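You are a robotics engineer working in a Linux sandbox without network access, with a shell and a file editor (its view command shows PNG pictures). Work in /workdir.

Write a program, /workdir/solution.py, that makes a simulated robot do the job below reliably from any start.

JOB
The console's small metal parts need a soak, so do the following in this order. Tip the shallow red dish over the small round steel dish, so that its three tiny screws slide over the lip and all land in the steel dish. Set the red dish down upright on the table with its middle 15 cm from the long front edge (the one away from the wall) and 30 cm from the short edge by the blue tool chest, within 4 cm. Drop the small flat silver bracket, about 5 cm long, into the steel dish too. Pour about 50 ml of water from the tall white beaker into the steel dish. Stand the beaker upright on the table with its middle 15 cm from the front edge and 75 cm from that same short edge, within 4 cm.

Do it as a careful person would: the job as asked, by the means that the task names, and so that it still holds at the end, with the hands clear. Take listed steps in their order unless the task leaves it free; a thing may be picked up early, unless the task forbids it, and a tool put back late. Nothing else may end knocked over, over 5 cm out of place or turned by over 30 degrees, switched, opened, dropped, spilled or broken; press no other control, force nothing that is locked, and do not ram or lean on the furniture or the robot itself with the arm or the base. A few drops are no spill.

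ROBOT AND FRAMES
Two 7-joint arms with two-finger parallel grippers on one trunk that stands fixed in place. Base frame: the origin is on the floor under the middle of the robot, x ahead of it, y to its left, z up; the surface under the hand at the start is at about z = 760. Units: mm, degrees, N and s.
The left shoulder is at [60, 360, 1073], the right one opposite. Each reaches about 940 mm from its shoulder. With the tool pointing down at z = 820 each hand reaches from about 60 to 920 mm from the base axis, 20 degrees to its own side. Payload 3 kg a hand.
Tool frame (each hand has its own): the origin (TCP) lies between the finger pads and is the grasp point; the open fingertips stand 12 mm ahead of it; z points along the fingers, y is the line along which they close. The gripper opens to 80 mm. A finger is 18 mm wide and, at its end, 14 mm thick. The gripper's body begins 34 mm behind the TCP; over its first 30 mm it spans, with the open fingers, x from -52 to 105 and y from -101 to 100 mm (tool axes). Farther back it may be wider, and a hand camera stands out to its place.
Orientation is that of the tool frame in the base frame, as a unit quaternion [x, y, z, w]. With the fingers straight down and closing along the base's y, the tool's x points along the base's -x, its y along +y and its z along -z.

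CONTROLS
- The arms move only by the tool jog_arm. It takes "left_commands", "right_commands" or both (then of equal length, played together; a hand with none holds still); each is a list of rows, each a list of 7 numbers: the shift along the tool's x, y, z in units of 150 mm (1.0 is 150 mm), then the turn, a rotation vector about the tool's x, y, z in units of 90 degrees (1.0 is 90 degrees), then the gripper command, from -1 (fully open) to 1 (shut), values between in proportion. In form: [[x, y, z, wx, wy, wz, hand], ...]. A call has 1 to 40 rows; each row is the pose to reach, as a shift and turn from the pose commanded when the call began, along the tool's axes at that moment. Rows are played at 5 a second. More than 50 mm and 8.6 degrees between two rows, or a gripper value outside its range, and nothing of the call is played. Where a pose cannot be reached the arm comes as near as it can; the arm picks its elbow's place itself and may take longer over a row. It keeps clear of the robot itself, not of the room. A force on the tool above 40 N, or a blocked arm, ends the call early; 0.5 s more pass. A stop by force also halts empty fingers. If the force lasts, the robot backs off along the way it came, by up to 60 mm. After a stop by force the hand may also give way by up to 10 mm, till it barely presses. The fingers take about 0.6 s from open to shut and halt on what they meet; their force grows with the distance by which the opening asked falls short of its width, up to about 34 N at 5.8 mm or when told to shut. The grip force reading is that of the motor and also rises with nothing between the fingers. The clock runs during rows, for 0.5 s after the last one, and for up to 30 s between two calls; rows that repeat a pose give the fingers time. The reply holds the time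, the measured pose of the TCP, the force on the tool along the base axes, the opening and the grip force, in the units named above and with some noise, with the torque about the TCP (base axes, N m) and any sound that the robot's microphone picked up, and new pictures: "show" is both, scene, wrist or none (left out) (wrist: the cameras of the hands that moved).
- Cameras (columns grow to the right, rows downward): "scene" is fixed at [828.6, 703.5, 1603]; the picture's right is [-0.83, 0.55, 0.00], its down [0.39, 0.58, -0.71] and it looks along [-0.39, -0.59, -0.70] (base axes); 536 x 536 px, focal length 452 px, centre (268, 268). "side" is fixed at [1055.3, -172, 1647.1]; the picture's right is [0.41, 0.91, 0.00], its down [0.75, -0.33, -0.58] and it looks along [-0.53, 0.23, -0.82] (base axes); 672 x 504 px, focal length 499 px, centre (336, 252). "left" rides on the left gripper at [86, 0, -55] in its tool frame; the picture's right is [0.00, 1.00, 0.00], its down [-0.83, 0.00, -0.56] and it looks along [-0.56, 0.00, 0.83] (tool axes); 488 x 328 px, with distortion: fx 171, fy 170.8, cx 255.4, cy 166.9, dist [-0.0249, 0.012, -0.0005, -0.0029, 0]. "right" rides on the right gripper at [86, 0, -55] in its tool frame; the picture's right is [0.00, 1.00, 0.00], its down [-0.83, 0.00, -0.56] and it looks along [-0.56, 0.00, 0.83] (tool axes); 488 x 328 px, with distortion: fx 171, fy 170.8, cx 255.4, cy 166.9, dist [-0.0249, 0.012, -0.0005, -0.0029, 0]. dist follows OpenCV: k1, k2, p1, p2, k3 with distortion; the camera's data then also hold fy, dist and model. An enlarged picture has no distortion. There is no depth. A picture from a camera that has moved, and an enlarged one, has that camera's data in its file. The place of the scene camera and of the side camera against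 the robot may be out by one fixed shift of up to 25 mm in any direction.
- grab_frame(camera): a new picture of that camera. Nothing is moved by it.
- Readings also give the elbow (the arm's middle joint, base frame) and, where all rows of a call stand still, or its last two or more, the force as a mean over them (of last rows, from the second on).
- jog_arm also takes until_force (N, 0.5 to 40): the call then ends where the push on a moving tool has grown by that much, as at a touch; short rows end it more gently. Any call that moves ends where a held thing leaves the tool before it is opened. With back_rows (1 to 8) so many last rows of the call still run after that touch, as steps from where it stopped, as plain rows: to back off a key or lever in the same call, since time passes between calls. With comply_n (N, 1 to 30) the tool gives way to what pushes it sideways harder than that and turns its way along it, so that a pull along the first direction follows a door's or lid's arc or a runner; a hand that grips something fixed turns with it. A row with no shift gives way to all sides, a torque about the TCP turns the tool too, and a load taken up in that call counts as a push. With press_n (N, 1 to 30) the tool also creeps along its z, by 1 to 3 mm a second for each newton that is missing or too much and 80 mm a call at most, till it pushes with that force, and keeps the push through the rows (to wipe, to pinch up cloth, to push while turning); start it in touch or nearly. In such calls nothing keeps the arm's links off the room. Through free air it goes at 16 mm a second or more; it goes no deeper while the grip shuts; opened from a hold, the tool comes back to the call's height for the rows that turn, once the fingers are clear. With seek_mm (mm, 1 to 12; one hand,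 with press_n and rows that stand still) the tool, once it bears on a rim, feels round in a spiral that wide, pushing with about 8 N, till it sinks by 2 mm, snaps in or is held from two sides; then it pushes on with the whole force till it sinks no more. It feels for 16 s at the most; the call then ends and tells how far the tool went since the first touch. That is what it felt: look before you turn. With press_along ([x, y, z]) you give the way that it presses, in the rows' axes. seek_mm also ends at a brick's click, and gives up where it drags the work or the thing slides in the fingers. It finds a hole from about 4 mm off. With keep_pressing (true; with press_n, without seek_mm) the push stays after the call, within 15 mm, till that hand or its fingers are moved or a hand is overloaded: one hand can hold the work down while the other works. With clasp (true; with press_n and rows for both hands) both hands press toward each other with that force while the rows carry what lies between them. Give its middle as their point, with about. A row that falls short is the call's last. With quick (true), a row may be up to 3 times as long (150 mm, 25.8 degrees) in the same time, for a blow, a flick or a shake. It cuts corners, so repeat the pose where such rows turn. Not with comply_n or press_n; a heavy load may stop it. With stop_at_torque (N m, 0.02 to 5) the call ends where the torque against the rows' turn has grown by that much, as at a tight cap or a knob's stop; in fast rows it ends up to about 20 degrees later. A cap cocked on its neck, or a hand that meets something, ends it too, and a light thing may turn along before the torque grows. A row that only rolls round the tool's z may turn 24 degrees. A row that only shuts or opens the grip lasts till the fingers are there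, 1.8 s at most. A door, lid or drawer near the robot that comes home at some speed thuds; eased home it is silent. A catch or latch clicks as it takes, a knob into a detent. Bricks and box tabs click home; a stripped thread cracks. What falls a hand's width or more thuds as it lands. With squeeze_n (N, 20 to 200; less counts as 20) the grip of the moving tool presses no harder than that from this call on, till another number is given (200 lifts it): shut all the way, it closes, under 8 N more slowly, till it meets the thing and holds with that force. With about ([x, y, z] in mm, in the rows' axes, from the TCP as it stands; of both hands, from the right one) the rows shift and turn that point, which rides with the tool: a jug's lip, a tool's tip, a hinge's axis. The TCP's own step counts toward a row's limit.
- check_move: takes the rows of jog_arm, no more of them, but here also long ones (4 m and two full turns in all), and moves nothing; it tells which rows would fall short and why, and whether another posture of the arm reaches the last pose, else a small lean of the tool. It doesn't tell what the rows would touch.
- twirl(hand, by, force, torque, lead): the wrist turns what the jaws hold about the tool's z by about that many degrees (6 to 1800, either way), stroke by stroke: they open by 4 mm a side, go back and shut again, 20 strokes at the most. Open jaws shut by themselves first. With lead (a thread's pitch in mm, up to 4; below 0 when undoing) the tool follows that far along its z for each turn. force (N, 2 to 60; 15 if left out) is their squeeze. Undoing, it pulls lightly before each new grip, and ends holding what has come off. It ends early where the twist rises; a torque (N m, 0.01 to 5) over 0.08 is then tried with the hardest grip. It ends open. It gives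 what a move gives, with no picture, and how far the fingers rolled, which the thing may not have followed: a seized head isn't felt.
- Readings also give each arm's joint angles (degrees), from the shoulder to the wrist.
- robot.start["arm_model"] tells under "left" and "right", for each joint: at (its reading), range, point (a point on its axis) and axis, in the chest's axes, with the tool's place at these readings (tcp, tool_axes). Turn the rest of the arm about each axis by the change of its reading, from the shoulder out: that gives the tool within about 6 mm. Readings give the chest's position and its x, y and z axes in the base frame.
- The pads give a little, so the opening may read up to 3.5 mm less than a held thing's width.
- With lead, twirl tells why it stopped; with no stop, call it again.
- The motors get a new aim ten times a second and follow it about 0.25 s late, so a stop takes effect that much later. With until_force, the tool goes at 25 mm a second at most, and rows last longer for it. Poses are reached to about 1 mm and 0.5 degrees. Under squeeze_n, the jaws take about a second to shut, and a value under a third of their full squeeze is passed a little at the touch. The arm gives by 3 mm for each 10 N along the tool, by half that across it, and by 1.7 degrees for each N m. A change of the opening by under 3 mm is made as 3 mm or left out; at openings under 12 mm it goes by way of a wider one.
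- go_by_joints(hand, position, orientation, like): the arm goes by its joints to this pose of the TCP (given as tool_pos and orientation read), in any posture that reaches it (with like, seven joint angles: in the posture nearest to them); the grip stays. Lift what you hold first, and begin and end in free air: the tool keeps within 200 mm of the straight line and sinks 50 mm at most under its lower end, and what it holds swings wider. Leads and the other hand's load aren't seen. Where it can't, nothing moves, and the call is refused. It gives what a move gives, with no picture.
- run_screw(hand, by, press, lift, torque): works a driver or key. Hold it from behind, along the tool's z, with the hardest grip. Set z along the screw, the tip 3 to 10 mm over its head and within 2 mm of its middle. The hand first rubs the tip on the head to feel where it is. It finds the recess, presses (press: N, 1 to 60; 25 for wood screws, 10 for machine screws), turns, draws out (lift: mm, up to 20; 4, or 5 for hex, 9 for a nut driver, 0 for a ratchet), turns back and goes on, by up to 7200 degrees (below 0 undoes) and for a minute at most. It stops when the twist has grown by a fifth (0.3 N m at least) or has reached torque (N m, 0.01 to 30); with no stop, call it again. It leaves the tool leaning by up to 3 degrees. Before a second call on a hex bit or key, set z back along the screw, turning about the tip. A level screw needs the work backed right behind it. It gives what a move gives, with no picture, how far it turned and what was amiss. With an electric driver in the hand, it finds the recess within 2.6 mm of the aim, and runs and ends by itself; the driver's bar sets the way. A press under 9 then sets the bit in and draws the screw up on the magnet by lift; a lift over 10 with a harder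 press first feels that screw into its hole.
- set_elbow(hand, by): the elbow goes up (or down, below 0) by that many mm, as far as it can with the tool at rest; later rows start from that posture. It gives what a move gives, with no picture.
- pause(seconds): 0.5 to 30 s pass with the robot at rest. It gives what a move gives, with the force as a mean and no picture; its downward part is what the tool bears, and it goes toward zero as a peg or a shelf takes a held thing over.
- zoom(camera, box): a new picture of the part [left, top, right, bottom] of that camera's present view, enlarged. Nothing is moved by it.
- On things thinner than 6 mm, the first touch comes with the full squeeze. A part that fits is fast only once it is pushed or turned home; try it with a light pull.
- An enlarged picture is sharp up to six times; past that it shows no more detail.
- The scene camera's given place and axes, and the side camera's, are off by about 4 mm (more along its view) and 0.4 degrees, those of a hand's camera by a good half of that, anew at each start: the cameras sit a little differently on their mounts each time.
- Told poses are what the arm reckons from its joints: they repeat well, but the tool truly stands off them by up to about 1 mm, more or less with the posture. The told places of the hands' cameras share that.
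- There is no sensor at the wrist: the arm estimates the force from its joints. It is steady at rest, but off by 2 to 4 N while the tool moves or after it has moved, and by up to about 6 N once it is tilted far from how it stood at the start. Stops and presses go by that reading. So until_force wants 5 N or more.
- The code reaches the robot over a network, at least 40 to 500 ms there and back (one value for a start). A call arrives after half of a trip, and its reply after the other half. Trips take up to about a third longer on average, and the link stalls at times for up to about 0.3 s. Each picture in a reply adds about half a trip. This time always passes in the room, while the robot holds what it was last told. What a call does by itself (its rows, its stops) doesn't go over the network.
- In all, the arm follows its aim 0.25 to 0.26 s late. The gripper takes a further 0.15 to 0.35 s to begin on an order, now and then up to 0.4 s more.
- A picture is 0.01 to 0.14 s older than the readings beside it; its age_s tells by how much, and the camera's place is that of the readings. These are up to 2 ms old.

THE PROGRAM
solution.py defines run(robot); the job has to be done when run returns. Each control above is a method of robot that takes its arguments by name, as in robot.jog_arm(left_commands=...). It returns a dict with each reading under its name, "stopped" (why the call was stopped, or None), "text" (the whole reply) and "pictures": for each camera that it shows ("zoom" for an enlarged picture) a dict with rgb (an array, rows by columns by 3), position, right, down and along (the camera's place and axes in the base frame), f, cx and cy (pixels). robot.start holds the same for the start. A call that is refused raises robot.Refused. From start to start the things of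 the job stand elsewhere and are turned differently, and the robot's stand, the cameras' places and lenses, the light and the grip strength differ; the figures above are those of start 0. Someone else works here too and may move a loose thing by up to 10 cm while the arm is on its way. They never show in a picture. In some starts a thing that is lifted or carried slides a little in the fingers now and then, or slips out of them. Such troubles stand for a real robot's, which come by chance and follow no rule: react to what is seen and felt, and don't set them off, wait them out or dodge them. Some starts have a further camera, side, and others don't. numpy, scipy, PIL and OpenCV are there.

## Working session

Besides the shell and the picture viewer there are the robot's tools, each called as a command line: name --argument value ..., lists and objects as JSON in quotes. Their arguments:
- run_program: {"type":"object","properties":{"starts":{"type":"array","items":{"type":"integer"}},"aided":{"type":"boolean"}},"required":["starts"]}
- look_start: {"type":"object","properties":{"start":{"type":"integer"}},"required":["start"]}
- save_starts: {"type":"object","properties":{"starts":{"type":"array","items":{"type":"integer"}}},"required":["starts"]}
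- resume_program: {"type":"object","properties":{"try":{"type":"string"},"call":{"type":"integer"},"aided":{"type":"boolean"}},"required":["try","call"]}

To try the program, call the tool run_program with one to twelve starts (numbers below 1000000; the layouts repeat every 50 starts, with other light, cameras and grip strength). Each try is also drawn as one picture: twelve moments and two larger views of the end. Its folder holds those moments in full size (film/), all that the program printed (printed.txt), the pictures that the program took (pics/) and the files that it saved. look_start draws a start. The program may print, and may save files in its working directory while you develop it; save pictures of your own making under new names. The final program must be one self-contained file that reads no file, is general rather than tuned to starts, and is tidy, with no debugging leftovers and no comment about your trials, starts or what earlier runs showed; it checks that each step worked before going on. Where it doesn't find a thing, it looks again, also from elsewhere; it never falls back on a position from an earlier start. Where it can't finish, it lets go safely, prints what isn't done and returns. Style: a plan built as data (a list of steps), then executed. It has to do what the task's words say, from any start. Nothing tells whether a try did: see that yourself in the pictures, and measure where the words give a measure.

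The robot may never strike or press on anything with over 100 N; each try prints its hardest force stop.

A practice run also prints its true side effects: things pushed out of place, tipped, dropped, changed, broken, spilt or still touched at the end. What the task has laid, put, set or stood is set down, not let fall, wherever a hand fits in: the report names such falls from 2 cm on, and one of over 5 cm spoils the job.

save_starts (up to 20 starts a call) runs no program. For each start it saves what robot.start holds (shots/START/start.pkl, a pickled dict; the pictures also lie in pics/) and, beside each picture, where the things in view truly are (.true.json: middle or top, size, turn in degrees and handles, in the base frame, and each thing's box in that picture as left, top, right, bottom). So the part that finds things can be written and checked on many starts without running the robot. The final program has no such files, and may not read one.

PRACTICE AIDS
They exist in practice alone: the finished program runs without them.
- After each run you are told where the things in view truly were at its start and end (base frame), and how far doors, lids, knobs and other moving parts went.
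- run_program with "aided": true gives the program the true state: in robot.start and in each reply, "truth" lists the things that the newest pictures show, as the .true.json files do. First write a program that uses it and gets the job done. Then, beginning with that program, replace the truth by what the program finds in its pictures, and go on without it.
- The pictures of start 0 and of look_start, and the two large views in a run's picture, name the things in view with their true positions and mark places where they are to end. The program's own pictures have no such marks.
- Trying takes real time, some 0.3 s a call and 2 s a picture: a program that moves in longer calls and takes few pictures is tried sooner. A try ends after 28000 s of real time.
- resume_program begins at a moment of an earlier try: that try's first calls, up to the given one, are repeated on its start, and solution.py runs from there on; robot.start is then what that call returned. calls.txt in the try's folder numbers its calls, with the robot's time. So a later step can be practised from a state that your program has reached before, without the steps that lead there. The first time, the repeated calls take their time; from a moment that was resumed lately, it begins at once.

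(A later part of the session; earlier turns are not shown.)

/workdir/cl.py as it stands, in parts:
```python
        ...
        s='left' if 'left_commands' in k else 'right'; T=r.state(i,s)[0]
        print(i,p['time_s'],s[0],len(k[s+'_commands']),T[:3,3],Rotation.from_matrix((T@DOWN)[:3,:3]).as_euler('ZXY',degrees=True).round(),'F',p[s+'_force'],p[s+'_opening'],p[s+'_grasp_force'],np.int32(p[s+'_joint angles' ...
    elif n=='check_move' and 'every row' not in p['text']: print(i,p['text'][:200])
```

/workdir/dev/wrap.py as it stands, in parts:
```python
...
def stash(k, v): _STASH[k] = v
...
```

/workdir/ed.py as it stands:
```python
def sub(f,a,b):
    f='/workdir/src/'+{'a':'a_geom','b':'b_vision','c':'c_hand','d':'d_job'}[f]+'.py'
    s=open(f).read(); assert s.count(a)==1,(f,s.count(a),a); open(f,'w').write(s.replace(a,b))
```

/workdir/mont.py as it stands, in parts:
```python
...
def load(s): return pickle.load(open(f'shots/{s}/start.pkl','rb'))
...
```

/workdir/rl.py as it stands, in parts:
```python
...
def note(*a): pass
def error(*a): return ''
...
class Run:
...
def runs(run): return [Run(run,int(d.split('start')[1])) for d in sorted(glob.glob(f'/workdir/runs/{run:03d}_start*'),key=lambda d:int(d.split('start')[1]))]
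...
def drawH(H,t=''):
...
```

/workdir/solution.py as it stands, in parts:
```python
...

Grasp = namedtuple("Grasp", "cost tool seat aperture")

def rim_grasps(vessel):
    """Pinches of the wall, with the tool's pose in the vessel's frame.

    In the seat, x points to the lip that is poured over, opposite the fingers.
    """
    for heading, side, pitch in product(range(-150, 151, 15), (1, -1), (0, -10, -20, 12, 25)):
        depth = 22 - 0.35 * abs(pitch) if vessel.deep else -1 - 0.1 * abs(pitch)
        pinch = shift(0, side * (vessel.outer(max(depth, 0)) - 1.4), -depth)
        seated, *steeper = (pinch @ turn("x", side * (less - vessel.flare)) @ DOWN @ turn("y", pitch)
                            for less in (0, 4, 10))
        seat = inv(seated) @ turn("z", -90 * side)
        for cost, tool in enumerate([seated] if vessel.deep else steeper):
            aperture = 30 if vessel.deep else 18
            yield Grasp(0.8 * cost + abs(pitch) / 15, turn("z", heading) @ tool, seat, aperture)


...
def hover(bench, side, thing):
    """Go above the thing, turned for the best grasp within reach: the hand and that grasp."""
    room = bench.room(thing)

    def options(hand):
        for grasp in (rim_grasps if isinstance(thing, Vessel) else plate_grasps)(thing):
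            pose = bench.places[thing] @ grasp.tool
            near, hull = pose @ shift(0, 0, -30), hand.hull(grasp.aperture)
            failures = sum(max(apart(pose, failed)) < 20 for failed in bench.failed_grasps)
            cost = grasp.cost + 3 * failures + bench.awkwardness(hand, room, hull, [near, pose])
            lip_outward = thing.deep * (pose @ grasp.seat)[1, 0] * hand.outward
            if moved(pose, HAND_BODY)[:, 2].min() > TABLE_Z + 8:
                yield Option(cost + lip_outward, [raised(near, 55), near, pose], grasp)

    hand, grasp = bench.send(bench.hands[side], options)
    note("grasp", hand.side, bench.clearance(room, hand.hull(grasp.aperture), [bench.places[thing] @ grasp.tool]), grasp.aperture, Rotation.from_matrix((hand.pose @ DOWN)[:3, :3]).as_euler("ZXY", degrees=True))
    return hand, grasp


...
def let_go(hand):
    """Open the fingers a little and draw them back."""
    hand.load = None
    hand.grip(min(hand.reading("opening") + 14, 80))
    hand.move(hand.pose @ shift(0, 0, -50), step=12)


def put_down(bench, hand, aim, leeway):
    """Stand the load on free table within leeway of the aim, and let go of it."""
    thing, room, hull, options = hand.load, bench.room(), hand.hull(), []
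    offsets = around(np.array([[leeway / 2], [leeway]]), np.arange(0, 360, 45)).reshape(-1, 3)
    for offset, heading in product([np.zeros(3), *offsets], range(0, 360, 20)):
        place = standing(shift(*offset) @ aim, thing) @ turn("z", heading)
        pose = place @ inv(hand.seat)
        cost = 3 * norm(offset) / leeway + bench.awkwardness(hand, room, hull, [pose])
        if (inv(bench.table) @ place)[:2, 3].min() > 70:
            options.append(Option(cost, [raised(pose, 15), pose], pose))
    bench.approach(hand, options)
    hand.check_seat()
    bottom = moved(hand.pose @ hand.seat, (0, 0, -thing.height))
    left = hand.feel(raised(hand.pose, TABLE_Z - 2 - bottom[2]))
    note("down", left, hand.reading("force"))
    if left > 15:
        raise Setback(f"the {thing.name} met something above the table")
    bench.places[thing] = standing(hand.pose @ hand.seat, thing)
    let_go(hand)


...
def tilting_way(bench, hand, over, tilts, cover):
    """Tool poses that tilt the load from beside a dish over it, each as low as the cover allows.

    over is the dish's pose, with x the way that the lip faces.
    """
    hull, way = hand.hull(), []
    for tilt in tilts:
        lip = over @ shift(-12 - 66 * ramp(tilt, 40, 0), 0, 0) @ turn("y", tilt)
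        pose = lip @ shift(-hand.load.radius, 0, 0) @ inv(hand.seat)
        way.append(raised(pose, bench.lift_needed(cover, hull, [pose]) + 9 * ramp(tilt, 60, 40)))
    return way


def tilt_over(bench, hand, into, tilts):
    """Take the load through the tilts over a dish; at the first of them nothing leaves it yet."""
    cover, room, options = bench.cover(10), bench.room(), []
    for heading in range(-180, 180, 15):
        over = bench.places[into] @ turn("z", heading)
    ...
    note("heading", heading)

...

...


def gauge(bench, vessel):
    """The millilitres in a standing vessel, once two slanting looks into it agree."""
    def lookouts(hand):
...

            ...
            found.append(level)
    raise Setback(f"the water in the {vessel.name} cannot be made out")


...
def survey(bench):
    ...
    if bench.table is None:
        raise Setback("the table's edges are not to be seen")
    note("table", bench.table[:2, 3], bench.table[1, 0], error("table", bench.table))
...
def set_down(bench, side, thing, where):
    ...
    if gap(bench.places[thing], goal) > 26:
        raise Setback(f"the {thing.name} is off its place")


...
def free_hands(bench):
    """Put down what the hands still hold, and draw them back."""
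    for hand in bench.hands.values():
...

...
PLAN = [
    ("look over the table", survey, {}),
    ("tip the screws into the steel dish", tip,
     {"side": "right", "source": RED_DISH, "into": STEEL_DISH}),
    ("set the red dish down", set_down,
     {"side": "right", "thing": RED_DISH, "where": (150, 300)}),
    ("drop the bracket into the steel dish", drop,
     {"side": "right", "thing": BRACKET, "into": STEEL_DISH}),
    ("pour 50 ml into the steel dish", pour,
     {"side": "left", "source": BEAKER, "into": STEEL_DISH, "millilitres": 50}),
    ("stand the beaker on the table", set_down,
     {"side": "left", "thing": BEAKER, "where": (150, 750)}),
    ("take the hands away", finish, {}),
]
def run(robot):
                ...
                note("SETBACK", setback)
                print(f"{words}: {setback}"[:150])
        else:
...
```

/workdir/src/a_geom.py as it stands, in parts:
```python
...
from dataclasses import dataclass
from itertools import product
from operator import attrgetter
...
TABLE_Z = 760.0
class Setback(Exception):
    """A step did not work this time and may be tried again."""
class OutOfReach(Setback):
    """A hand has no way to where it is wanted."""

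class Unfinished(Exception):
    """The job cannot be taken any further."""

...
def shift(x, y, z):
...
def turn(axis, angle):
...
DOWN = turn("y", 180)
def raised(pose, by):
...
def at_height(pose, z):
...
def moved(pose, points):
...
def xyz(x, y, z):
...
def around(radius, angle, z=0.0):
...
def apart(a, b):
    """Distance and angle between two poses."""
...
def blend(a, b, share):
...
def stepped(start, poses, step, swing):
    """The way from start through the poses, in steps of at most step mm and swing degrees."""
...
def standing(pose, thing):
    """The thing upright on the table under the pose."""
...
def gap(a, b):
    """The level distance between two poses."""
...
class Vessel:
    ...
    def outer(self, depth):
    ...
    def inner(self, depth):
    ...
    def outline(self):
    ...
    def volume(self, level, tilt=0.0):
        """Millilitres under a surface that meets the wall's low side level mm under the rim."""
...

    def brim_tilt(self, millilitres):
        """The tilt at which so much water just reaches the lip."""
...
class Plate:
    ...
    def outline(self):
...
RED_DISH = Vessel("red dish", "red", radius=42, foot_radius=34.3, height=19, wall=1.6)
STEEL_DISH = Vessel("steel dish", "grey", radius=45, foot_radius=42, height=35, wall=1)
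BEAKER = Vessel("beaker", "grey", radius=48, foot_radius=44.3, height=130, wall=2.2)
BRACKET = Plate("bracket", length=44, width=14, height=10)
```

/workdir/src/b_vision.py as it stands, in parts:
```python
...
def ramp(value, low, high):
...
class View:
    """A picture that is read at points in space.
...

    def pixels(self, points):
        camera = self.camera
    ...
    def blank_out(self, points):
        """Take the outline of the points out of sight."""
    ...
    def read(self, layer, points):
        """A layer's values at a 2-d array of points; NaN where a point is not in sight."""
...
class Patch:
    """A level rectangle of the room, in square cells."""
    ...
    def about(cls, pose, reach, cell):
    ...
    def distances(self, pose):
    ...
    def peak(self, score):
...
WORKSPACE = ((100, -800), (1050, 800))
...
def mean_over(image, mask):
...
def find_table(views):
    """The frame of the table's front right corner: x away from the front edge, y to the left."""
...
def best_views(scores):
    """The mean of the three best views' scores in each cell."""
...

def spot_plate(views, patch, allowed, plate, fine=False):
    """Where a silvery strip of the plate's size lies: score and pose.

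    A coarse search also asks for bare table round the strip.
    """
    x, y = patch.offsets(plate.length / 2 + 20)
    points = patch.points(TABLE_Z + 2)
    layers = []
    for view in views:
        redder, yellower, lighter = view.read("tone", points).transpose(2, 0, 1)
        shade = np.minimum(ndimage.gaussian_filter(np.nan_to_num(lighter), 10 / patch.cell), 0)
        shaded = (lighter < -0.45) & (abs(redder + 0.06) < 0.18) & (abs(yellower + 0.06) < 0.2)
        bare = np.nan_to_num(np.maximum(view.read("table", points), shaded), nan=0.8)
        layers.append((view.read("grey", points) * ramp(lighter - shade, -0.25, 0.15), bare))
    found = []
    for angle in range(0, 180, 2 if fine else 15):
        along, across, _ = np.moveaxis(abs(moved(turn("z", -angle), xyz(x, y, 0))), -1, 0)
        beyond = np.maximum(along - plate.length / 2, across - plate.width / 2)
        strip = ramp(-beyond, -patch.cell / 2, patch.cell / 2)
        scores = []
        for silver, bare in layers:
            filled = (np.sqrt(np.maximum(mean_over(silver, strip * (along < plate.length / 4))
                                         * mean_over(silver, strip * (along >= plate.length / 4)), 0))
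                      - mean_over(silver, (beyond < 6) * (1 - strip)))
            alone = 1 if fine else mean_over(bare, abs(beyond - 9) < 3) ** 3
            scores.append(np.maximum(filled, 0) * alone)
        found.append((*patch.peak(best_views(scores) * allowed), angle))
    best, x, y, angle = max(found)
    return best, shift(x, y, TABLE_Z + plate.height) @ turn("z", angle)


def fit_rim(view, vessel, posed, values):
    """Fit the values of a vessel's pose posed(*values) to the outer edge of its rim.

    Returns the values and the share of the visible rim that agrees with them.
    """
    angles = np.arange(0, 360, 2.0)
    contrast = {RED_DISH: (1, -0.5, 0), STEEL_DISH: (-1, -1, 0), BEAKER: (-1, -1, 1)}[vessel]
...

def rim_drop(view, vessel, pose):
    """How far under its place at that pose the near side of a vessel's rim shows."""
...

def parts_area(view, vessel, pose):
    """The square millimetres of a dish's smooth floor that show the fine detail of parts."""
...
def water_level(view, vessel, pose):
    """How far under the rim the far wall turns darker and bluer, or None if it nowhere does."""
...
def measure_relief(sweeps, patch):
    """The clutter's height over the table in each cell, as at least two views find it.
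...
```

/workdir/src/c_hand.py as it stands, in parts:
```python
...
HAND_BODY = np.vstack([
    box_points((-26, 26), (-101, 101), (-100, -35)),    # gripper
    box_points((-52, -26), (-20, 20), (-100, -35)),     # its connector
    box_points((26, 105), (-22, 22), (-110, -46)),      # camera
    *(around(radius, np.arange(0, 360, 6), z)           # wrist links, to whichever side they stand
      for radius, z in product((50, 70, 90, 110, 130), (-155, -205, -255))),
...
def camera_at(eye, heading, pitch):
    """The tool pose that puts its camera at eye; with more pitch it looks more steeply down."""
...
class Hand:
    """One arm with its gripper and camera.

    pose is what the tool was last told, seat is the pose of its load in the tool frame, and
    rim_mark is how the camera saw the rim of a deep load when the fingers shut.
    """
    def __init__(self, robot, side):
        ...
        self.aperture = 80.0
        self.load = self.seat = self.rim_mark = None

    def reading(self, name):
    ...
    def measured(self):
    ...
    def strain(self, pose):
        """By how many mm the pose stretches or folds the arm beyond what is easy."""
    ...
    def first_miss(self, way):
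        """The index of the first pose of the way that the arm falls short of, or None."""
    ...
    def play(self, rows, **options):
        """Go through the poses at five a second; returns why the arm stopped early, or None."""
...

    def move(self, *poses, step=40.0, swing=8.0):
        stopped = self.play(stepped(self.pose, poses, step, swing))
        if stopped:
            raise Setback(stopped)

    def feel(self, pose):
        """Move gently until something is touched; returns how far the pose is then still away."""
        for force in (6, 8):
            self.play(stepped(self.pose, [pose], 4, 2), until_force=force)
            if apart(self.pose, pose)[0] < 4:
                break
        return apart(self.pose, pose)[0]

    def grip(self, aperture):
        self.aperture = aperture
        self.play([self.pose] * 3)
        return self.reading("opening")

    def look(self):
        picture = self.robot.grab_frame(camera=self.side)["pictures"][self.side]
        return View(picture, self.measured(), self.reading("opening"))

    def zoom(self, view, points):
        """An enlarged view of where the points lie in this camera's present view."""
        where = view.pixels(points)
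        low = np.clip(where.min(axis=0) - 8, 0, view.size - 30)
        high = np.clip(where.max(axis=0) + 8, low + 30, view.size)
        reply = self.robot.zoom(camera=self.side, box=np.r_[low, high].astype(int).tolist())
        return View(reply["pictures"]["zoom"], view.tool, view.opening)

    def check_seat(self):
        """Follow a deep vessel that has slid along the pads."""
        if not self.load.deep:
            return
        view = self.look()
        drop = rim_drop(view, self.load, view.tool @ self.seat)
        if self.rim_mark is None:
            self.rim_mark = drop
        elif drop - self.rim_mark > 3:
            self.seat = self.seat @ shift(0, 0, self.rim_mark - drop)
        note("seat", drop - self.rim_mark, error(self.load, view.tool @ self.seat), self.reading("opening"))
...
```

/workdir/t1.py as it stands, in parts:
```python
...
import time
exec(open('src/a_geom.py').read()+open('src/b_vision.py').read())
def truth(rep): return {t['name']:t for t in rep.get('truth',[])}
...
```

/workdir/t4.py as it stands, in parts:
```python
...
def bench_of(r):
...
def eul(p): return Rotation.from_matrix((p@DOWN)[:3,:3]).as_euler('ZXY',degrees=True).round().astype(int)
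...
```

```bash
cd /workdir && cp -r src src_015 && python - <<'E'
from ed import *
sub('a','''class Unfinished(Exception):
    """The job cannot be taken any further."""''','''class Missing(Setback):
    """A thing is nowhere near where it was last seen."""''')
s=open('src/b_vision.py').read()
a=s.index('def rim_drop'); b=s.index('def parts_area')
s=s[:a]+'''def rim_slide(view, vessel, pose, direction):
    """How far along the direction the near side of a vessel's rim shows off that pose."""
    eye = moved(inv(pose), view.eye)
    angles = np.degrees(np.arctan2(eye[1], eye[0])) + np.arange(-40, 41)
    slides, cell = np.linspace(-6, 0.25 * vessel.height + 7, 300, retstep=True)
    rim = moved(pose, around(vessel.inner(0), angles))
    tone = view.read("tone", rim + slides[:, None, None] * direction)
    step = ndimage.gaussian_filter1d(tone * [3, 3, 1], 0.3 / cell, axis=0, order=1)
    edge = ndimage.maximum_filter1d(np.nan_to_num(norm(step, axis=-1)), int(1.5 / cell), axis=0)
    return slides[np.sqrt(edge).mean(axis=1).argmax()]


'''+s[b:]
a=s.index('def spot_plate'); b=s.index('def fit_rim')
s=s[:a]+'''def spot_plate(views, patch, allowed, plate, fine=False):
    """Where a silvery strip of the plate's size lies: score and pose.

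    A coarse search also asks for bare table round the strip. A fine one, in a single view,
    allows for the upright ends, which make the strip look longer.
    """
    x, y = patch.offsets(plate.length / 2 + 20)
    points = patch.points(TABLE_Z + 1)
    ray = points.mean(axis=(0, 1)) - views[0].eye
    overhang = fine * ray * (plate.height - 1) / -ray[2]
    layers = []
    for view in views:
        redder, yellower, lighter = view.read("tone", points).transpose(2, 0, 1)
        shade = np.minimum(ndimage.gaussian_filter(np.nan_to_num(lighter), 10 / patch.cell), 0)
        shaded = (lighter < -0.45) & (abs(redder + 0.06) < 0.18) & (abs(yellower + 0.06) < 0.2)
        bare = np.nan_to_num(np.maximum(view.read("table", points), shaded), nan=0.8)
        layers.append((view.read("grey", points) * ramp(lighter - shade, -0.25, 0.15), bare))
    found = []
    for angle in range(0, 180, 2 if fine else 15):
        extra = overhang @ around(0.5, angle)
        local = moved(shift(-extra, 0, 0) @ turn("z", -angle), xyz(x, y, 0))
        along, across = abs(local[..., 0]) - abs(extra), abs(local[..., 1])
        beyond = np.maximum(along - plate.length / 2, across - plate.width / 2)
        strip = ramp(-beyond, -patch.cell / 2, patch.cell / 2)
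        ends = along >= plate.length / 4
        scores = []
        for silver, bare in layers:
            inside = np.sqrt(abs(mean_over(silver, strip * ends) * mean_over(silver, strip * ~ends)))
            beside = mean_over(silver, (beyond < 6) * (1 - strip))
            alone = 1 if fine else mean_over(bare, abs(beyond - 9) < 3) ** 3
            scores.append(np.maximum(inside - beside, 0) * alone)
        found.append((*patch.peak(best_views(scores) * allowed), angle))
    best, x, y, angle = max(found)
    return best, shift(x, y, TABLE_Z + plate.height) @ turn("z", angle)


'''+s[b:]
open('src/b_vision.py','w').write(s)
sub('b','''    def pixels(self, points):''','''    def corrected(self, offset):
        """This view, with its camera moved by an offset in the tool frame."""
        self.eye = self.camera["position"] + self.tool[:3, :3] @ offset
        return self

    def pixels(self, points):''')

s=open('src/c_hand.py').read()
a=s.index('    def move(self')
s=s[:a]+'''    def move(self, *poses, step=40.0, swing=8.0):
        stopped = self.play(stepped(self.pose, poses, step, swing))
        if stopped or apart(self.pose, poses[-1])[0] > 8:
            raise Setback(stopped or f"the {self.side} hand was held back")

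    def feel(self, pose):
        """Move gently until something is touched; returns how far the pose is then still away."""
        for force in (6, 8):
            self.play(stepped(self.pose, [pose], 4, 2), until_force=force)
            if apart(self.pose, pose)[0] < 4:
                break
        return apart(self.pose, pose)[0]

    def grip(self, aperture):
        """Set the fingers; returns their opening."""
        self.aperture = aperture
        if self.play([self.pose] * 3):
            self.play([raised(self.pose, 1)] * 3)
        return self.reading("opening")

    def look(self):
        picture = self.robot.grab_frame(camera=self.side)["pictures"][self.side]
        return View(picture, self.measured(), self.reading("opening")).corrected(self.camera_offset)

    def zoom(self, view, points):
        """An enlarged view of where the points lie in this camera's present view."""
        where = view.pixels(points)
        low = np.clip(where.min(axis=0) - 8, 0, view.size - 30)
        high = np.clip(where.max(axis=0) + 8, low + 30, view.size)
        reply = self.robot.zoom(camera=self.side, box=np.r_[low, high].astype(int).tolist())
        return View(reply["pictures"]["zoom"], view.tool, view.opening).corrected(self.camera_offset)

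    def follow_slide(self):
        """Move the seat with a vessel that has slid along the pads."""
        view = self.look()
        out = -self.seat[:3, 2] * (1, 0, 1)
        out /= norm(out)
        slide = rim_slide(view, self.load, view.tool @ self.seat, view.tool[:3, :3] @ out)
        if self.rim_mark is None:
            self.rim_mark = slide
        elif slide - self.rim_mark > 3:
            self.seat = shift(*out * (slide - self.rim_mark)) @ self.seat
            self.slid += slide - self.rim_mark
        note("seat", slide - self.rim_mark, self.rim_mark, error(self.load, view.tool @ self.seat), self.reading("opening"))


# ---------------------------------------------------------------- the bench

Option = namedtuple("Option", "cost way choice", defaults=[None])
LOOKS_DOWN = ((18, 0), (35, 10), (5, 40), (-5, 140), (-15, 260))    # pitch, step back


def spot(thing):
    return spot_vessel if isinstance(thing, Vessel) else spot_plate


def lookouts(hand, place, height, slant=0):
    """Poses that look at a place from that height, best from about slant mm to one side."""
    for heading, (pitch, back) in product(range(-90, 91, 30), LOOKS_DOWN):
        pose = camera_at(place[:3, 3] + around(-back, heading, height), heading, pitch)
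        cost = abs(back - slant) + hand.strain(pose) + apart(hand.pose, pose)[1] / 5
        yield Option(cost, [pose], heading)


class Bench:
    """What is known of the table and the things on it, and the hands' ways among them."""

    def __init__(self, robot):
        self.hands = {side: Hand(robot, side) for side in ("right", "left")}
        self.patch = Patch(*WORKSPACE, 5.0)
        self.relief = np.full((self.patch.x.size, self.patch.y.size), 200.0)
        self.table = None
        self.places = {}
        self.failed_grasps = []
        self.surveys = 0
        self.parts = self.water = None

    def other(self, hand):
        return next(other for other in self.hands.values() if other is not hand)

    def footprint(self, thing, extra):
        local = moved(inv(self.places[thing]), self.patch.points(TABLE_Z))
        x, y, _ = np.moveaxis(abs(local), -1, 0)
        if isinstance(thing, Vessel):
            return np.hypot(x, y) < thing.radius + extra
        return (x < thing.length / 2 + extra) & (y < thing.width / 2 + extra)

    def heights(self, leave_out=None):
        things = self.places.keys() - {leave_out}
        return np.max([self.relief, *(self.footprint(one, 1) * one.height for one in things)], axis=0)

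    def cover(self, margin):
        """The heights above which a point keeps about so far from everything."""
        disc = np.hypot(*self.patch.offsets(margin)) <= margin + 1
        return TABLE_Z + max(0.6 * margin, 6) + ndimage.grey_dilation(self.heights(), footprint=disc)

    def lift_needed(self, cover, hull, pose):
        """By how much the pose has to rise for the hull to be above the cover."""
        points = moved(pose, hull)
        return (cover[self.patch.cells(points)] - points[:, 2]).max()

    def room(self, leave_out=None):
        """For cubic cells over the table, the distance from what stands on it; negative inside."""
        cell = self.patch.cell
        solid = self.heights(leave_out)[..., None] > np.arange(cell / 2, 250, cell)
        outside, inside = (ndimage.distance_transform_edt(part) for part in (~solid, solid))
        return cell * np.where(solid, 0.5 - inside, outside - 0.5)

    def clearance(self, room, hull, poses):
        points = np.vstack([moved(pose, hull) for pose in poses])
        first = self.patch.x[0, 0], self.patch.y[0, 0], TABLE_Z + self.patch.cell / 2
        cells = (points - first).T / self.patch.cell
        return ndimage.map_coordinates(room, cells, order=1, mode="nearest").min()

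    def awkwardness(self, hand, room, hull, poses):
        """A cost that grows as the poses crowd the clutter, strain the arm or bend the wrist."""
        clearance = self.clearance(room, hull, poses)
        crowding = 5 * np.exp(-clearance / 8) if clearance > -7 else np.inf
        backward = 40 * ramp(max(-pose[0, 2] for pose in poses), 0.45, 0.9)
        return crowding + backward + max(map(hand.strain, poses)) / 30 + apart(poses[0], DOWN)[1] / 90

    def routes(self, hand, goal, near_cover, cover):
        """Ways to the goal, best first, that rise where the covers ask for it.

        An empty hand stays high and a load stays low. near_cover holds close to the two ends.
        """
        start, hull = hand.pose, hand.hull()
        level = (min if hand.load else max)(start[2, 3], goal[2, 3])
        ends = at_height(start, level), at_height(goal, level)
        across = np.cross((0, 0, 1), goal[:3, 3] - start[:3, 3]) / max(gap(start, goal), 1)
        spins = (0, 180) if apart(start, goal)[1] > 80 else (0,)
        shares = (0.1, 0.5, 0.9) if hand.load else (0.5,)
        found = []
        for aside, ahead, turned, spin in product((0, 70, -70, 140, -140), shares, shares, spins):
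            via = shift(*aside * across) @ blend(*ends, ahead)
            via[:3, :3] = (turn("z", spin) @ blend(*ends, turned))[:3, :3]
            track = stepped(ends[0], [ends[0], via, ends[1]], *hand.pace())
            lifts = [self.lift_needed(near_cover if min(gap(pose, end) for end in ends) < 50 else cover,
                                      hull, pose) for pose in track]
            lifts = ndimage.maximum_filter1d(np.maximum(lifts, 0), 3)
            cost = lifts.max() + lifts.sum() / 10 + 2 * len(track) + abs(aside) / 10
            cost += apart(via, DOWN)[1] / 10 + hand.strain(via)
            found.append(Option(cost, [*map(raised, track, lifts), goal]))
        return [option.way for option in sorted(found, key=attrgetter("cost"))]

    def approach(self, hand, options):
        """Go to the first pose of the cheapest option whose way is in reach; returns its choice."""
        covers = [self.cover(margin) for margin in ((0, 15) if hand.load else (25, 25))]
        feasible = [option for option in options if np.isfinite(option.cost)]
        for rank, option in enumerate(sorted(feasible, key=attrgetter("cost"))[:60]):
            for route in self.routes(hand, option.way[0], *covers)[:4]:
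                samples = route[::-1 - len(route) // 24][::-1]
                miss = hand.first_miss(samples + option.way[1:])
                if miss is None:
                    if rank: note("  rank", rank, option.cost, min(o.cost for o in feasible))
                    if hand.load: note("  route", [int(p[2, 3] - route[-1][2, 3]) for p in route])
                    step, swing = hand.pace()
                    hand.move(*route, step=1.2 * step, swing=1.05 * swing)
                    return option.choice
                if miss >= len(samples):
                    break
        note("  no way", hand.side, len(feasible))
        raise OutOfReach(f"the {hand.side} hand finds no clear way within its reach")

    def withdraw(self, hand):
        """Take an empty hand to its rest, from where it overlooks the middle of the table."""
        if apart(hand.pose, hand.rest)[0] > 10:
            self.approach(hand, [Option(0, [hand.rest])])
            hand.open_wide()

    def send(self, hand, options_for):
        """Approach with an empty hand or, if it can't, with the other: that hand and its choice."""
        self.withdraw(self.other(hand))
        try:
            return hand, self.approach(hand, options_for(hand))
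        except OutOfReach:
            self.withdraw(hand)
            hand = self.other(hand)
            return hand, self.approach(hand, options_for(hand))

    def allowed(self, thing, patch):
        """The cells where the thing may be: on the table and not where another vessel is."""
        free = (moved(inv(self.table), patch.points(TABLE_Z))[..., :2] > 10).all(axis=-1)
        for other in self.places.keys() - {thing}:
            if isinstance(other, Vessel):
                free &= patch.distances(self.places[other]) > other.radius
        return free

    def unobstructed(self, view, looker):
        """The view without the loads and the other hand."""
        view.blank_out(moved(self.other(looker).pose, HAND_BODY[HAND_BODY[:, 2] > -120]))
        for hand in self.hands.values():
            if hand.load:
                view.blank_out(moved(hand.pose @ hand.seat, hand.load.outline() * 1.05))
        return view

    def sight(self, hand, thing, reach=25):
        """Look, without moving, within reach of the thing's last place: the close view, or None."""
        wide = self.unobstructed(hand.look(), hand)
        last = self.places[thing]
        patch = Patch.about(last, reach + 70, 2.0)
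        allowed = self.allowed(thing, patch) & (patch.distances(last) < reach)
        score, pose = spot(thing)([wide], patch, allowed, thing)
        first = score
        if score < 0.05:
            note("sight", hand.side, thing.name, first, "NONE")
            return None
        close = hand.zoom(wide, moved(pose, around(52, np.arange(0, 360, 30))))
        close = self.unobstructed(close, hand)
        if isinstance(thing, Vessel):
            middle, score = fit_rim(close, thing, shift, pose[:3, 3])
            scale = (pose[2, 3] - close.eye[2]) / (middle[2] - close.eye[2])
            pose = shift(*close.eye + scale * (middle - close.eye))
            found = score > 0.5 and abs(pose[2, 3] - middle[2]) < 20
            scale = middle[2] - pose[2, 3]
        else:
            patch = Patch.about(pose, 55, 0.5)
            score, pose = spot_plate([close], patch, patch.distances(pose) < 14, thing, fine=True)
            if apart(pose, last)[1] > 90:
                pose = pose @ turn("z", 180)
            found, scale = score > 0.25, 1
        note("sight", hand.side, thing.name, first, score, scale, pose[:2, 3], error(thing, pose), "" if found else "NONE")
        if not found:
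            return None
        self.places[thing] = pose
        return close

    def confirm(self, hand, thing):
        """Make sure, with either hand's camera, that the thing still is where it was last seen."""
        before = self.places[thing]
        seen = self.sight(hand, thing) or self.sight(self.other(hand), thing)
        if not seen or max(apart(before, self.places[thing])) > 12:
            raise Setback(f"the {thing.name} is no longer at its place")

    def inspect(self, hand, thing):
        """The close view of the thing from above; failing that, from higher up and from aside."""
        for height, slant in ((230, 0), (360, 0), (260, 140)):
            hand, _ = self.send(hand, partial(
                lookouts, place=self.places[thing], height=height, slant=slant))
            view = self.sight(hand, thing) or self.sight(hand, thing, reach=0.6 * height)
            if view:
                return view
        raise Missing(f"the {thing.name} is not to be seen")
'''
s=s.replace('''    def move(self''','''    def pace(self):
        """The mm and degrees per row at which the hand travels."""
        return (24, 7) if self.load else (40, 8)

    def move(self''').replace('''    def look(self):''','''    def open_wide(self):
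        if self.aperture < 80:
            self.grip(80)

    def look(self):''').replace('''        self.load = self.seat = self.rim_mark = None
''','''        self.camera_offset = np.zeros(3)
        self.load = self.seat = self.rim_mark = self.slid = None
''').replace('''    pose is what the tool was last told, seat is the pose of its load in the tool frame, and
    rim_mark is how the camera saw the rim of a deep load when the fingers shut.''','''    pose is what the tool was last told and seat the pose of its load in the tool frame.
    rim_mark is where a held vessel's rim first showed, and slid how far it has moved since.''')
open('src/c_hand.py','w').write(s)
sub('a','from itertools import product','from functools import partial\nfrom itertools import product')
E
cat > src/d_job.py <<'E'


# ---------------------------------------------------------------- taking hold and letting go

Grasp = namedtuple("Grasp", "cost tool seat aperture")


def rim_grasps(vessel):
    """Pinches of the wall, with the tool's pose in the vessel's frame.

    In the seat, x points to the lip that is poured over, opposite the fingers. A shallow
    vessel is approached more steeply than its wall stands, to keep the hand off the table.
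    """
    for heading, side, pitch in product(range(-150, 151, 15), (1, -1), (0, -10, -20, 12, 25)):
        depth = 22 - 0.35 * abs(pitch) if vessel.deep else -1 - 0.1 * abs(pitch)
        pinch = shift(0, side * (vessel.outer(max(depth, 0)) - 1.4), -depth)
        seated, *steeper = (pinch @ turn("x", side * (less - vessel.flare)) @ DOWN @ turn("y", pitch)
                            for less in (0, 4, 10))
        seat = inv(seated) @ turn("z", -90 * side)
        for cost, tool in enumerate([seated] if vessel.deep else steeper):
            aperture = 30 if vessel.deep else 18
            yield Grasp(0.8 * cost + abs(pitch) / 15, turn("z", heading) @ tool, seat, aperture)


def plate_grasps(plate):
    """Grips of both upright ends, or across one of them, with the fingertips near the table."""
    holds = [(heading, 0, plate.length) for heading in (90, 270)]
    holds += [(heading, end * (plate.length / 2 - 4), plate.width)
              for heading, end in product((0, 180), (1, -1))]
    for (heading, along, width), skew, pitch, roll in product(
            holds, (0, 14, -14), (0, 20, -20, 35, -35), (0, 5, -5)):
        tool = (shift(along, 0, 0) @ turn("z", heading + skew) @ turn("x", roll) @ DOWN
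                @ turn("y", pitch) @ shift(0, 0, -12))
        tips = moved(tool, list(product((-9, 9), (-width / 2 - 20, width / 2 + 20), (12,))))
        tool = raised(tool, 1.3 - plate.height - tips[:, 2].min())
        cost = abs(along) / 30 + abs(skew) / 12 + abs(pitch) / 20 + abs(roll) * width / 60
        yield Grasp(cost, tool, inv(tool), width + 18)


def hover(bench, hand, thing):
    """Go above the thing, turned for the best grasp within reach: the hand and that grasp."""
    room = bench.room(thing)

    def options(hand):
        for grasp in (rim_grasps if isinstance(thing, Vessel) else plate_grasps)(thing):
            pose = bench.places[thing] @ grasp.tool
            near, hull = pose @ shift(0, 0, -30), hand.hull(grasp.aperture)
            failures = sum(max(apart(pose, failed)) < 25 for failed in bench.failed_grasps)
            lip_outward = thing.deep * (pose @ grasp.seat)[1, 0] * hand.outward
            cost = grasp.cost + 3 * failures + lip_outward
            if moved(pose, HAND_BODY)[:, 2].min() > TABLE_Z + 10:
                cost += bench.awkwardness(hand, room, hull, [near, pose])
                yield Option(cost, [raised(near, 55), near, pose], grasp)

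    hand, grasp = bench.send(hand, options)
    note("grasp", hand.side, bench.clearance(room, hand.hull(grasp.aperture), [bench.places[thing] @ grasp.tool]), grasp.aperture, Rotation.from_matrix((hand.pose @ DOWN)[:3, :3]).as_euler("ZXY", degrees=True))
    return hand, grasp


def pick_up(bench, hand, thing):
    """Take hold of the thing and lift it off the table; returns the hand that has it."""
    hand, grasp = hover(bench, hand, thing)
    hand.grip(grasp.aperture)
    bench.failed_grasps.append(bench.places[thing] @ grasp.tool)
    for short in (26 - grasp.tool[2, 3], 0):
        bench.confirm(hand, thing)
        if hand.feel(bench.places[thing] @ grasp.tool @ shift(0, 0, -short)) > 4:
            raise Setback(f"the hand met something on its way down to the {thing.name}")
    bite = 3.5 * (isinstance(thing, Vessel) and not thing.deep)
    if bite:    # nearly shut, the leaning fingers have room to go deeper
        hand.grip(7)
        hand.feel(bench.places[thing] @ grasp.tool @ shift(0, 0, bite))
        note("bite", hand.reading("opening"), hand.pose[:3, 3], hand.reading("force"))
    if hand.grip(0) < 1:
        raise Setback(f"the fingers missed the {thing.name}")
    note("shut", hand.reading("opening"), hand.pose[:3, 3], hand.reading("force"), hand.reading("joint angles"))
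    bench.failed_grasps.pop()
    del bench.places[thing]
    hand.load, hand.seat, hand.rim_mark, hand.slid = thing, raised(grasp.seat, -bite), None, 0
    if thing.deep:
        hand.follow_slide()
    hand.move(raised(hand.pose, 12), step=4)
    if isinstance(thing, Vessel):
        hand.follow_slide()
    return hand


def let_go(hand):
    """Open the fingers a little and draw them back."""
    hand.load = None
    hand.aperture = min(hand.reading("opening") + 12, 80)
    hand.play([raised(hand.pose, 1.5)] * 4)
    hand.move(hand.pose @ shift(0, 0, -50), step=12)


def put_down(bench, hand, aim, leeway):
    """Stand the load on free table within leeway of the aim, and let go of it."""
    thing, room, hull, options = hand.load, bench.room(), hand.hull(), []
    offsets = around(leeway * np.array([[0.3], [0.6], [1]]), np.arange(0, 360, 45)).reshape(-1, 3)
    for offset, heading in product([np.zeros(3), *offsets], range(0, 360, 15)):
        place = standing(shift(*offset) @ aim, thing) @ turn("z", heading)
        pose = place @ inv(hand.seat)
        if (inv(bench.table) @ place)[:2, 3].min() > 55:
            cost = 3 * norm(offset) / leeway + apart(hand.pose, pose)[1] / 60
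            cost += bench.awkwardness(hand, room, hull, [pose])
            options.append(Option(cost, [raised(pose, 12), pose]))
    bench.approach(hand, options)
    if isinstance(thing, Vessel):
        hand.follow_slide()
    bottom = moved(hand.pose @ hand.seat, (0, 0, -thing.height))
    short = hand.feel(raised(hand.pose, TABLE_Z - bottom[2] - 1))
    note("down", short, hand.reading("force"))
    if short > 20:
        raise Setback(f"the {thing.name} met something above the table")
    bench.places[thing] = standing(hand.pose @ hand.seat, thing)
    let_go(hand)


def free_hands(bench):
    """Put down what the hands still hold, and draw them back."""
    for hand in bench.hands.values():
        thing, hand.load = hand.load, None
        if thing and hand.grip(0) > 0.8:
            hand.load = thing
            held = hand.pose @ hand.seat
            level = shift(*held[:3, 3]) @ turn("z", np.degrees(np.arctan2(-held[0, 1], held[1, 1])))
            cover, hull = bench.cover(10), hand.hull()
            way = stepped(hand.pose, [hand.pose, level @ inv(hand.seat)], 10, 5)
            hand.move(*(raised(pose, max(bench.lift_needed(cover, hull, pose), 0) + 5)
                        for pose in way), step=20)
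            put_down(bench, hand, held, leeway=200)
        elif thing:
            bench.places[thing] = standing(hand.pose @ hand.seat, thing)
        if hand.pose[2, 3] < TABLE_Z + 180:
            let_go(hand)


# ---------------------------------------------------------------- tilting a vessel

def tilting_way(bench, hand, over, tilts, cover):
    """Tool poses that tilt the load from beside a dish over it, each as low as the cover allows.

    over is the dish's pose, with x the way that the lip faces.
    """
    hull, way = hand.hull(), []
    for tilt in tilts:
        beside = ramp(tilt, 40, 0)
        lip = over @ shift(-12 - 56 * beside, 0, 0) @ turn("y", tilt)
        pose = lip @ shift(-hand.load.radius, 0, 0) @ inv(hand.seat)
        way.append(raised(pose, bench.lift_needed(cover, hull, pose) + 6 * beside))
    return way


def tilt_over(bench, hand, into, tilts):
    """Take the load through the tilts over a dish; at the first of them nothing leaves it yet."""
    cover, room, options = bench.cover(10), bench.room(), []
    for heading in range(-180, 180, 15):
        over = bench.places[into] @ turn("z", heading)
        way = tilting_way(bench, hand, over, np.linspace(0, max(tilts) + 3, 10), cover)
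        height = np.mean([(pose @ hand.seat)[2, 3] for pose in way])
        hides_dish = hand.load.deep and (inv(over) @ bench.other(hand).pose)[0, 3] < -100
        off_table = (inv(bench.table) @ way[0] @ hand.seat)[0, 3] < 55
        cost = height / 4 + 30 * (hides_dish or off_table)
        options.append(Option(cost + bench.awkwardness(hand, room, HAND_BODY, way), way, heading))
    heading = bench.approach(hand, options)
    note("heading", heading)

    def go_through(angles):
        over = bench.places[into] @ turn("z", heading)
        hand.move(*tilting_way(bench, hand, over, angles, bench.cover(10)), step=25)

    def check_hold():
        hand.follow_slide()
        if hand.slid > (14 if hand.load.deep else 5):
            raise Setback(f"the {hand.load.name} is sliding out of the fingers")

    check_hold()
    go_through(np.linspace(0, tilts[0], 14))
    check_hold()
    bench.confirm(hand, into)
    go_through(tilts)
    note("tilted", tilts[0], max(tilts), hand.pose[:3, 3], hand.reading("joint angles"))
    hand.follow_slide()
    go_through(np.linspace(tilts[-1], 0, 14))


# ---------------------------------------------------------------- measuring

def gauge(bench, hand, vessel):
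    """The millilitres in a standing vessel, once two slanting looks into it agree."""
    def options(hand):
        for heading, pitch in product(headings, (0, 15)):
            pose = camera_at(moved(bench.places[vessel], around(-85, heading, 135)), heading, pitch)
            yield Option(pitch + hand.strain(pose) + apart(hand.pose, pose)[1] / 5, [pose], heading)

    headings, found = set(range(-90, 91, 30)), []
    for _ in range(5):
        hand, heading = bench.send(hand, options)
        headings.remove(heading)
        hand.open_wide()
        view = bench.sight(hand, vessel)
        if view is None:
            bench.inspect(hand, vessel)
            continue
        middle, _ = fit_rim(view, vessel, shift, bench.places[vessel][:3, 3])
        level = water_level(view, vessel, shift(*middle))
        note("level", level, level and vessel.volume(level))
        if level is not None:
            alike = [other for other in found if abs(other - level) < 1]
            if alike:
                return vessel.volume(np.mean([level, *alike]))
            found.append(level)
    raise Setback(f"the water in the {vessel.name} cannot be made out")


def parts_in(bench, hand, dish):
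    """The area that small parts cover on the dish's floor."""
    view = bench.inspect(hand, dish)
    note("AREA", dish.name, parts_area(view, dish, bench.places[dish]))
    return parts_area(view, dish, bench.places[dish])


def calibrate(bench, hand, vessel):
    """Learn how far the hand's camera sits off its told place, from turned looks at a rim."""
    bench.withdraw(bench.other(hand))
    terms, misses = [], []
    for wanted in np.array([-75, -25, 25]) * hand.outward:
        bench.approach(hand, [option._replace(cost=option.cost + 5 * abs(option.choice - wanted))
                              for option in lookouts(hand, bench.places[vessel], 230)])
        view = bench.sight(hand, vessel)
        if view is None:
            raise Missing(f"the {vessel.name} is not to be seen")
        middle, _ = fit_rim(view, vessel, shift, bench.places[vessel][:3, 3])
        terms += list(np.c_[view.tool[:3, :3], -np.eye(3, 2)])
        misses += list((0, 0, TABLE_Z + vessel.height) - middle)
    solution = np.linalg.lstsq(terms, misses, rcond=None)[0]
    note("CAL", hand.side, solution[:3], abs(terms @ solution - misses).max())
    if abs(terms @ solution - misses).max() > 3:
        raise Setback(f"the {vessel.name} has moved")
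    hand.camera_offset = hand.camera_offset + solution[:3]


# ---------------------------------------------------------------- the steps

def survey(bench):
    """Find the table, the things on it and the heights of the clutter, each time from new places."""
    nudge = (0, 40, -40, 70)[bench.surveys % 4]
    bench.surveys += 1
    overviews, sweeps = [], {}
    for hand in bench.hands.values():
        for aside in np.array([130, 290, 450]) + nudge:
            eye = 410 + nudge / 2, aside * hand.outward, 1260
            bench.approach(hand, [Option(0, [camera_at(eye, 0, 20)])])
            hand.open_wide()
            overviews.append(hand.look())
    if bench.table is None:
        bench.table = find_table(overviews[1::3])
    if bench.table is None:
        raise Setback("the table's edges are not to be seen")
    note("table", bench.table[:2, 3], bench.table[1, 0], error("table", bench.table))
    for side, stations in (("left", range(670, 1111, 110)), ("right", range(610, 169, -110))):
        hand = bench.hands[side]
        sweeps[hand] = []
        for station in stations:
            poses = [camera_at(moved(bench.table, (depth, station + nudge, 420)), 0, 12)
                     for depth in range(280, 99, -20)]
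            bench.approach(hand, [Option(hand.strain(pose) + rank, [pose])
                                  for rank, pose in enumerate(poses)])
            sweeps[hand].append(hand.look())
    chart(bench, overviews, list(sweeps.values()))
    for hand in bench.hands.values():
        calibrate(bench, hand, min(STEEL_DISH, BEAKER, key=lambda vessel: abs(
            norm(bench.places[vessel][:2, 3] - hand.shoulder[:2]) - 450)))
    chart(bench, overviews, [[view.corrected(hand.camera_offset) for view in views]
                             for hand, views in sweeps.items()])
    stash("relief", bench.relief)


def chart(bench, overviews, sweeps):
    views = sum(sweeps, overviews)
    patch = Patch(*WORKSPACE, 2.5)
    things, bench.places = list(bench.places) or [STEEL_DISH, BEAKER, RED_DISH, BRACKET], {}
    relief = measure_relief(sweeps, bench.patch) * bench.allowed(None, bench.patch)
    for thing in things:
        score, pose = spot(thing)(views, patch, bench.allowed(thing, patch), thing)
        note("survey", thing.name, score, pose[:2, 3], error(thing, pose))
        bench.places[thing] = pose
        relief[bench.footprint(thing, 12) & (relief < thing.height + 40)] = 0
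    bench.relief = relief


def tip(bench, side, source, into, rest):
    """Tip a dish out over another, stand it at rest, and look into both."""
    hand = bench.hands[side]
    bench.inspect(hand, into)
    if parts_in(bench, hand, source) > 30:
        hand = pick_up(bench, hand, source)
        tilt_over(bench, hand, into, [*range(56, 105, 3), 104, 104, *range(104, 55, -8)])
        put_down(bench, hand, bench.table @ shift(*rest, 0), leeway=20)
        if parts_in(bench, hand, source) > 30:
            raise Setback(f"the {source.name} is not empty")
    bench.parts = parts_in(bench, hand, into)


def set_down(bench, side, thing, where):
    """See that the thing stands at its place on the table, and move it there if it does not."""
    hand, goal = bench.hands[side], bench.table @ shift(*where, 0)
    bench.inspect(hand, thing)
    if gap(bench.places[thing], goal) > 25:
        hand = pick_up(bench, hand, thing)
        put_down(bench, hand, goal, leeway=20)
        bench.inspect(hand, thing)
        if gap(bench.places[thing], goal) > 25:
            raise Setback(f"the {thing.name} is off its place")


def drop(bench, side, thing, into):
    """Let a small part go inside a dish, and see that it lies there."""
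    def landed():
        return parts_in(bench, hand, into) > bench.parts + 250

    hand = bench.hands[side]
    if landed():
        bench.places.pop(thing, None)
        return
    bench.inspect(hand, thing)
    hand = pick_up(bench, hand, thing)
    room, options = bench.room(), []
    for heading in range(0, 360, 15):
        tool = turn("z", heading) @ shift(-inv(hand.seat)[0, 3] / 2, 0, 0) @ inv(hand.seat)
        pose = bench.places[into] @ tool
        cost = apart(hand.pose, pose)[1] / 60 + bench.awkwardness(hand, room, HAND_BODY, [pose])
        options.append(Option(cost, [raised(pose, 22), pose], tool))
    tool = bench.approach(hand, options)
    bench.confirm(hand, into)
    fingers_fit = hand.reading("opening") < 25
    hand.feel(raised(bench.places[into] @ tool, -4 if fingers_fit else 13))
    bench.places[thing] = standing(hand.pose @ hand.seat, thing)
    let_go(hand)
    if not landed():
        raise Setback(f"the {thing.name} is not in the {into.name}")
    del bench.places[thing]


def pour(bench, side, source, into, millilitres, rest):
    """Pour by tilting just so far, stand the vessel at rest, and read how much has left it."""
    hand = bench.hands[side]
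    bench.inspect(hand, into)
    present = gauge(bench, hand, source)
    bench.water = bench.water or present
    remainder = bench.water - millilitres
    if present < remainder + 10:
        return
    onset, end = source.brim_tilt(present), source.brim_tilt(remainder) + 1.3
    hand = pick_up(bench, hand, source)
    tilt_over(bench, hand, into, [*onset - np.array([8, 6, 4, 3]), *[end] * 15, onset - 2, onset - 8])
    put_down(bench, hand, bench.table @ shift(*rest, 0), leeway=20)
    poured = bench.water - gauge(bench, hand, source)
    note("POURED", poured)
    if poured < millilitres - 10:
        raise Setback(f"only {poured:.0f} ml are poured")


def finish(bench):
    for hand in bench.hands.values():
        bench.withdraw(hand)


RED_DISH_PLACE, BEAKER_PLACE = (150, 300), (150, 750)    # from the front edge and the short edge

PLAN = [
    ("look over the table", survey, {}),
    ("tip the screws into the steel dish", tip,
     {"side": "right", "source": RED_DISH, "into": STEEL_DISH, "rest": RED_DISH_PLACE}),
    ("set the red dish down", set_down,
     {"side": "right", "thing": RED_DISH, "where": RED_DISH_PLACE}),
    ("drop the bracket into the steel dish", drop,
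     {"side": "right", "thing": BRACKET, "into": STEEL_DISH}),
    ("pour 50 ml into the steel dish", pour,
     {"side": "left", "source": BEAKER, "into": STEEL_DISH, "millilitres": 50, "rest": BEAKER_PLACE}),
    ("stand the beaker on the table", set_down,
     {"side": "left", "thing": BEAKER, "where": BEAKER_PLACE}),
    ("see that the red dish is still in place", set_down,
     {"side": "right", "thing": RED_DISH, "where": RED_DISH_PLACE}),
    ("take the hands away", finish, {}),
]


def run(robot):
    bench = Bench(robot)
    for words, step, arguments in PLAN:
        note("==", words)
        trouble = None
        for attempt in range(6):
            try:
                if trouble:
                    free_hands(bench)
                if isinstance(trouble, Missing) and step is not survey:
                    finish(bench)
                    survey(bench)
                step(bench, **arguments)
                break
            except Setback as setback:
                trouble = setback
                note("SETBACK", setback)
                print(f"{words}: {setback}"[:150])
        else:
            return
E
cat > t8.py <<'E'
from t4 import *
ims=[]
for r in runs(15)+[Run(13,13),Run(13,36)]:
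    b=bench_of(r); h=b.hands['right']; im=drawH(b.heights(),str(r.start))
    h.first_miss=lambda w: None; b.withdraw=lambda h: None
    def mv(*p,**k):
        if h.load:
            print('   ',[int((q@h.seat)[2,3]-779) for q in p])
            for q in p:
                i,j=b.patch.cells((q@h.seat)[:3,3]); a,c=b.patch.cells(q[:3,3]); cv2.line(im,(int(j*4),int(i*4)),(int(c*4),int(a*4)),(255,255,255),1); cv2.circle(im,(int(j*4),int(i*4)),3,(255,0,0),-1)
        h.pose=p[-1]
    h.move=mv
    _,g=hover(b,h,RED_DISH); h.pose=raised(b.places.pop(RED_DISH)@g.tool,9); h.load=RED_DISH; h.seat=raised(g.seat,-3.5); h.reply=dict(h.reply,right_opening=3); h.slid=0
    def stop(): raise Setback()
    h.follow_slide=stop; t=time.time()
    try: tilt_over(b,h,STEEL_DISH,[56,104])
    except Setback: pass
    print(r.start,eul(g.tool),eul(h.pose),'%.1f'%(time.time()-t)); t=time.time()
    try: put_down(b,h,b.table@shift(150,300,0),20)
    except Setback: print('%.1f'%(time.time()-t))
    ims.append(fit(im[80:700,280:900],400))
out(ims,4)
E
./mk.sh && python t8.py
```

```text
    [9, 9, 20, 20, 20, 25, 25, 26, 26, 28, 29, 29, 29, 29, 28, 14, 14, 20]
1 [ 15 -18   0] [-90 -22   0] 1.3
    [14, 14, 47, 47, 47, 44, 31, 12, 12, 12, 12]
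1.2
    [20, 29, 37, 37, 38, 38, 38, 34, 44, 44, 44, 44, 44, 44, 44, 44, 41, 12, 24]
8 [  0 -18   0] [  0 -22   0] 1.1
    [12, 12, 12, 12, 12, 12, 12, 12, 12, 14, 25, 31, 31, 31, 25, 12, 12, 12, 12, 12, 12]
1.2
    [20, 25, 32, 32, 33, 35, 35, 35, 35, 21, 24, 42, 43, 43, 44, 44, 44, 44, 44, 44, 44, 44, 44, 44, 34, 12, 12]
26 [ 15 -18  12] [ 15 -22  12] 1.0
    [12, 12, 12, 12, 12, 12, 12, 12, 12, 12, 12, 12, 12, 12, 12, 12, 12, 12, 12, 12, 12, 12, 12, 12, 12, 12]
1.4
    [27, 28, 35, 36, 36, 36, 36, 36, 31, 30, 19, 19, 19, 11, 11, 11, 11, 10, 20, 22, 23, 30]
29 [ 30 -18   0] [  0 -22   0] 1.1
    [23, 41, 44, 44, 44, 44, 44, 44, 44, 32, 32, 32, 32, 32, 32, 12, 12, 12]
1.3
    [19, 31, 35, 35, 35, 39, 43, 43, 44, 44, 45, 55, 55, 55, 46, 41, 41, 18]
35 [-15 -18 -10] [ 15 -22 -10] 1.0
    [12, 12, 12, 12, 12, 12, 12, 12, 12, 12, 12, 12, 12, 12, 12, 12, 12, 12, 12, 12, 12]
1.2
    [26, 32, 69, 69, 69, 56, 50, 50, 50, 69, 69, 69, 66, 64, 61, 54, 45, 45, 41, 22, 30]
37 [-30 -18 -10] [  0 -22 -10] 1.0
    [22, 41, 44, 44, 44, 44, 44, 44, 44, 12, 12, 12, 12, 12, 12, 12, 12, 12, 12, 12]
1.3
    [19, 25, 30, 30, 30, 30, 30, 30, 30, 18, 11, 11, 11, 11, 11, 12, 12, 12]
13 [ 30 -18   0] [  0 -22   0] 1.1
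    [28, 41, 44, 44, 44, 44, 44, 44, 44, 44, 44, 16, 12, 12]
1.2
    [13, 26, 31, 31, 31, 30, 30, 31, 28, 28, 29, 27, 26, 26, 26, 26, 32]
36 [  0 -18   0] [-75 -22   0] 0.8
    [26, 41, 44, 44, 44, 44, 44, 44, 44, 17, 12, 12, 12, 12, 12, 12]
1.1
```

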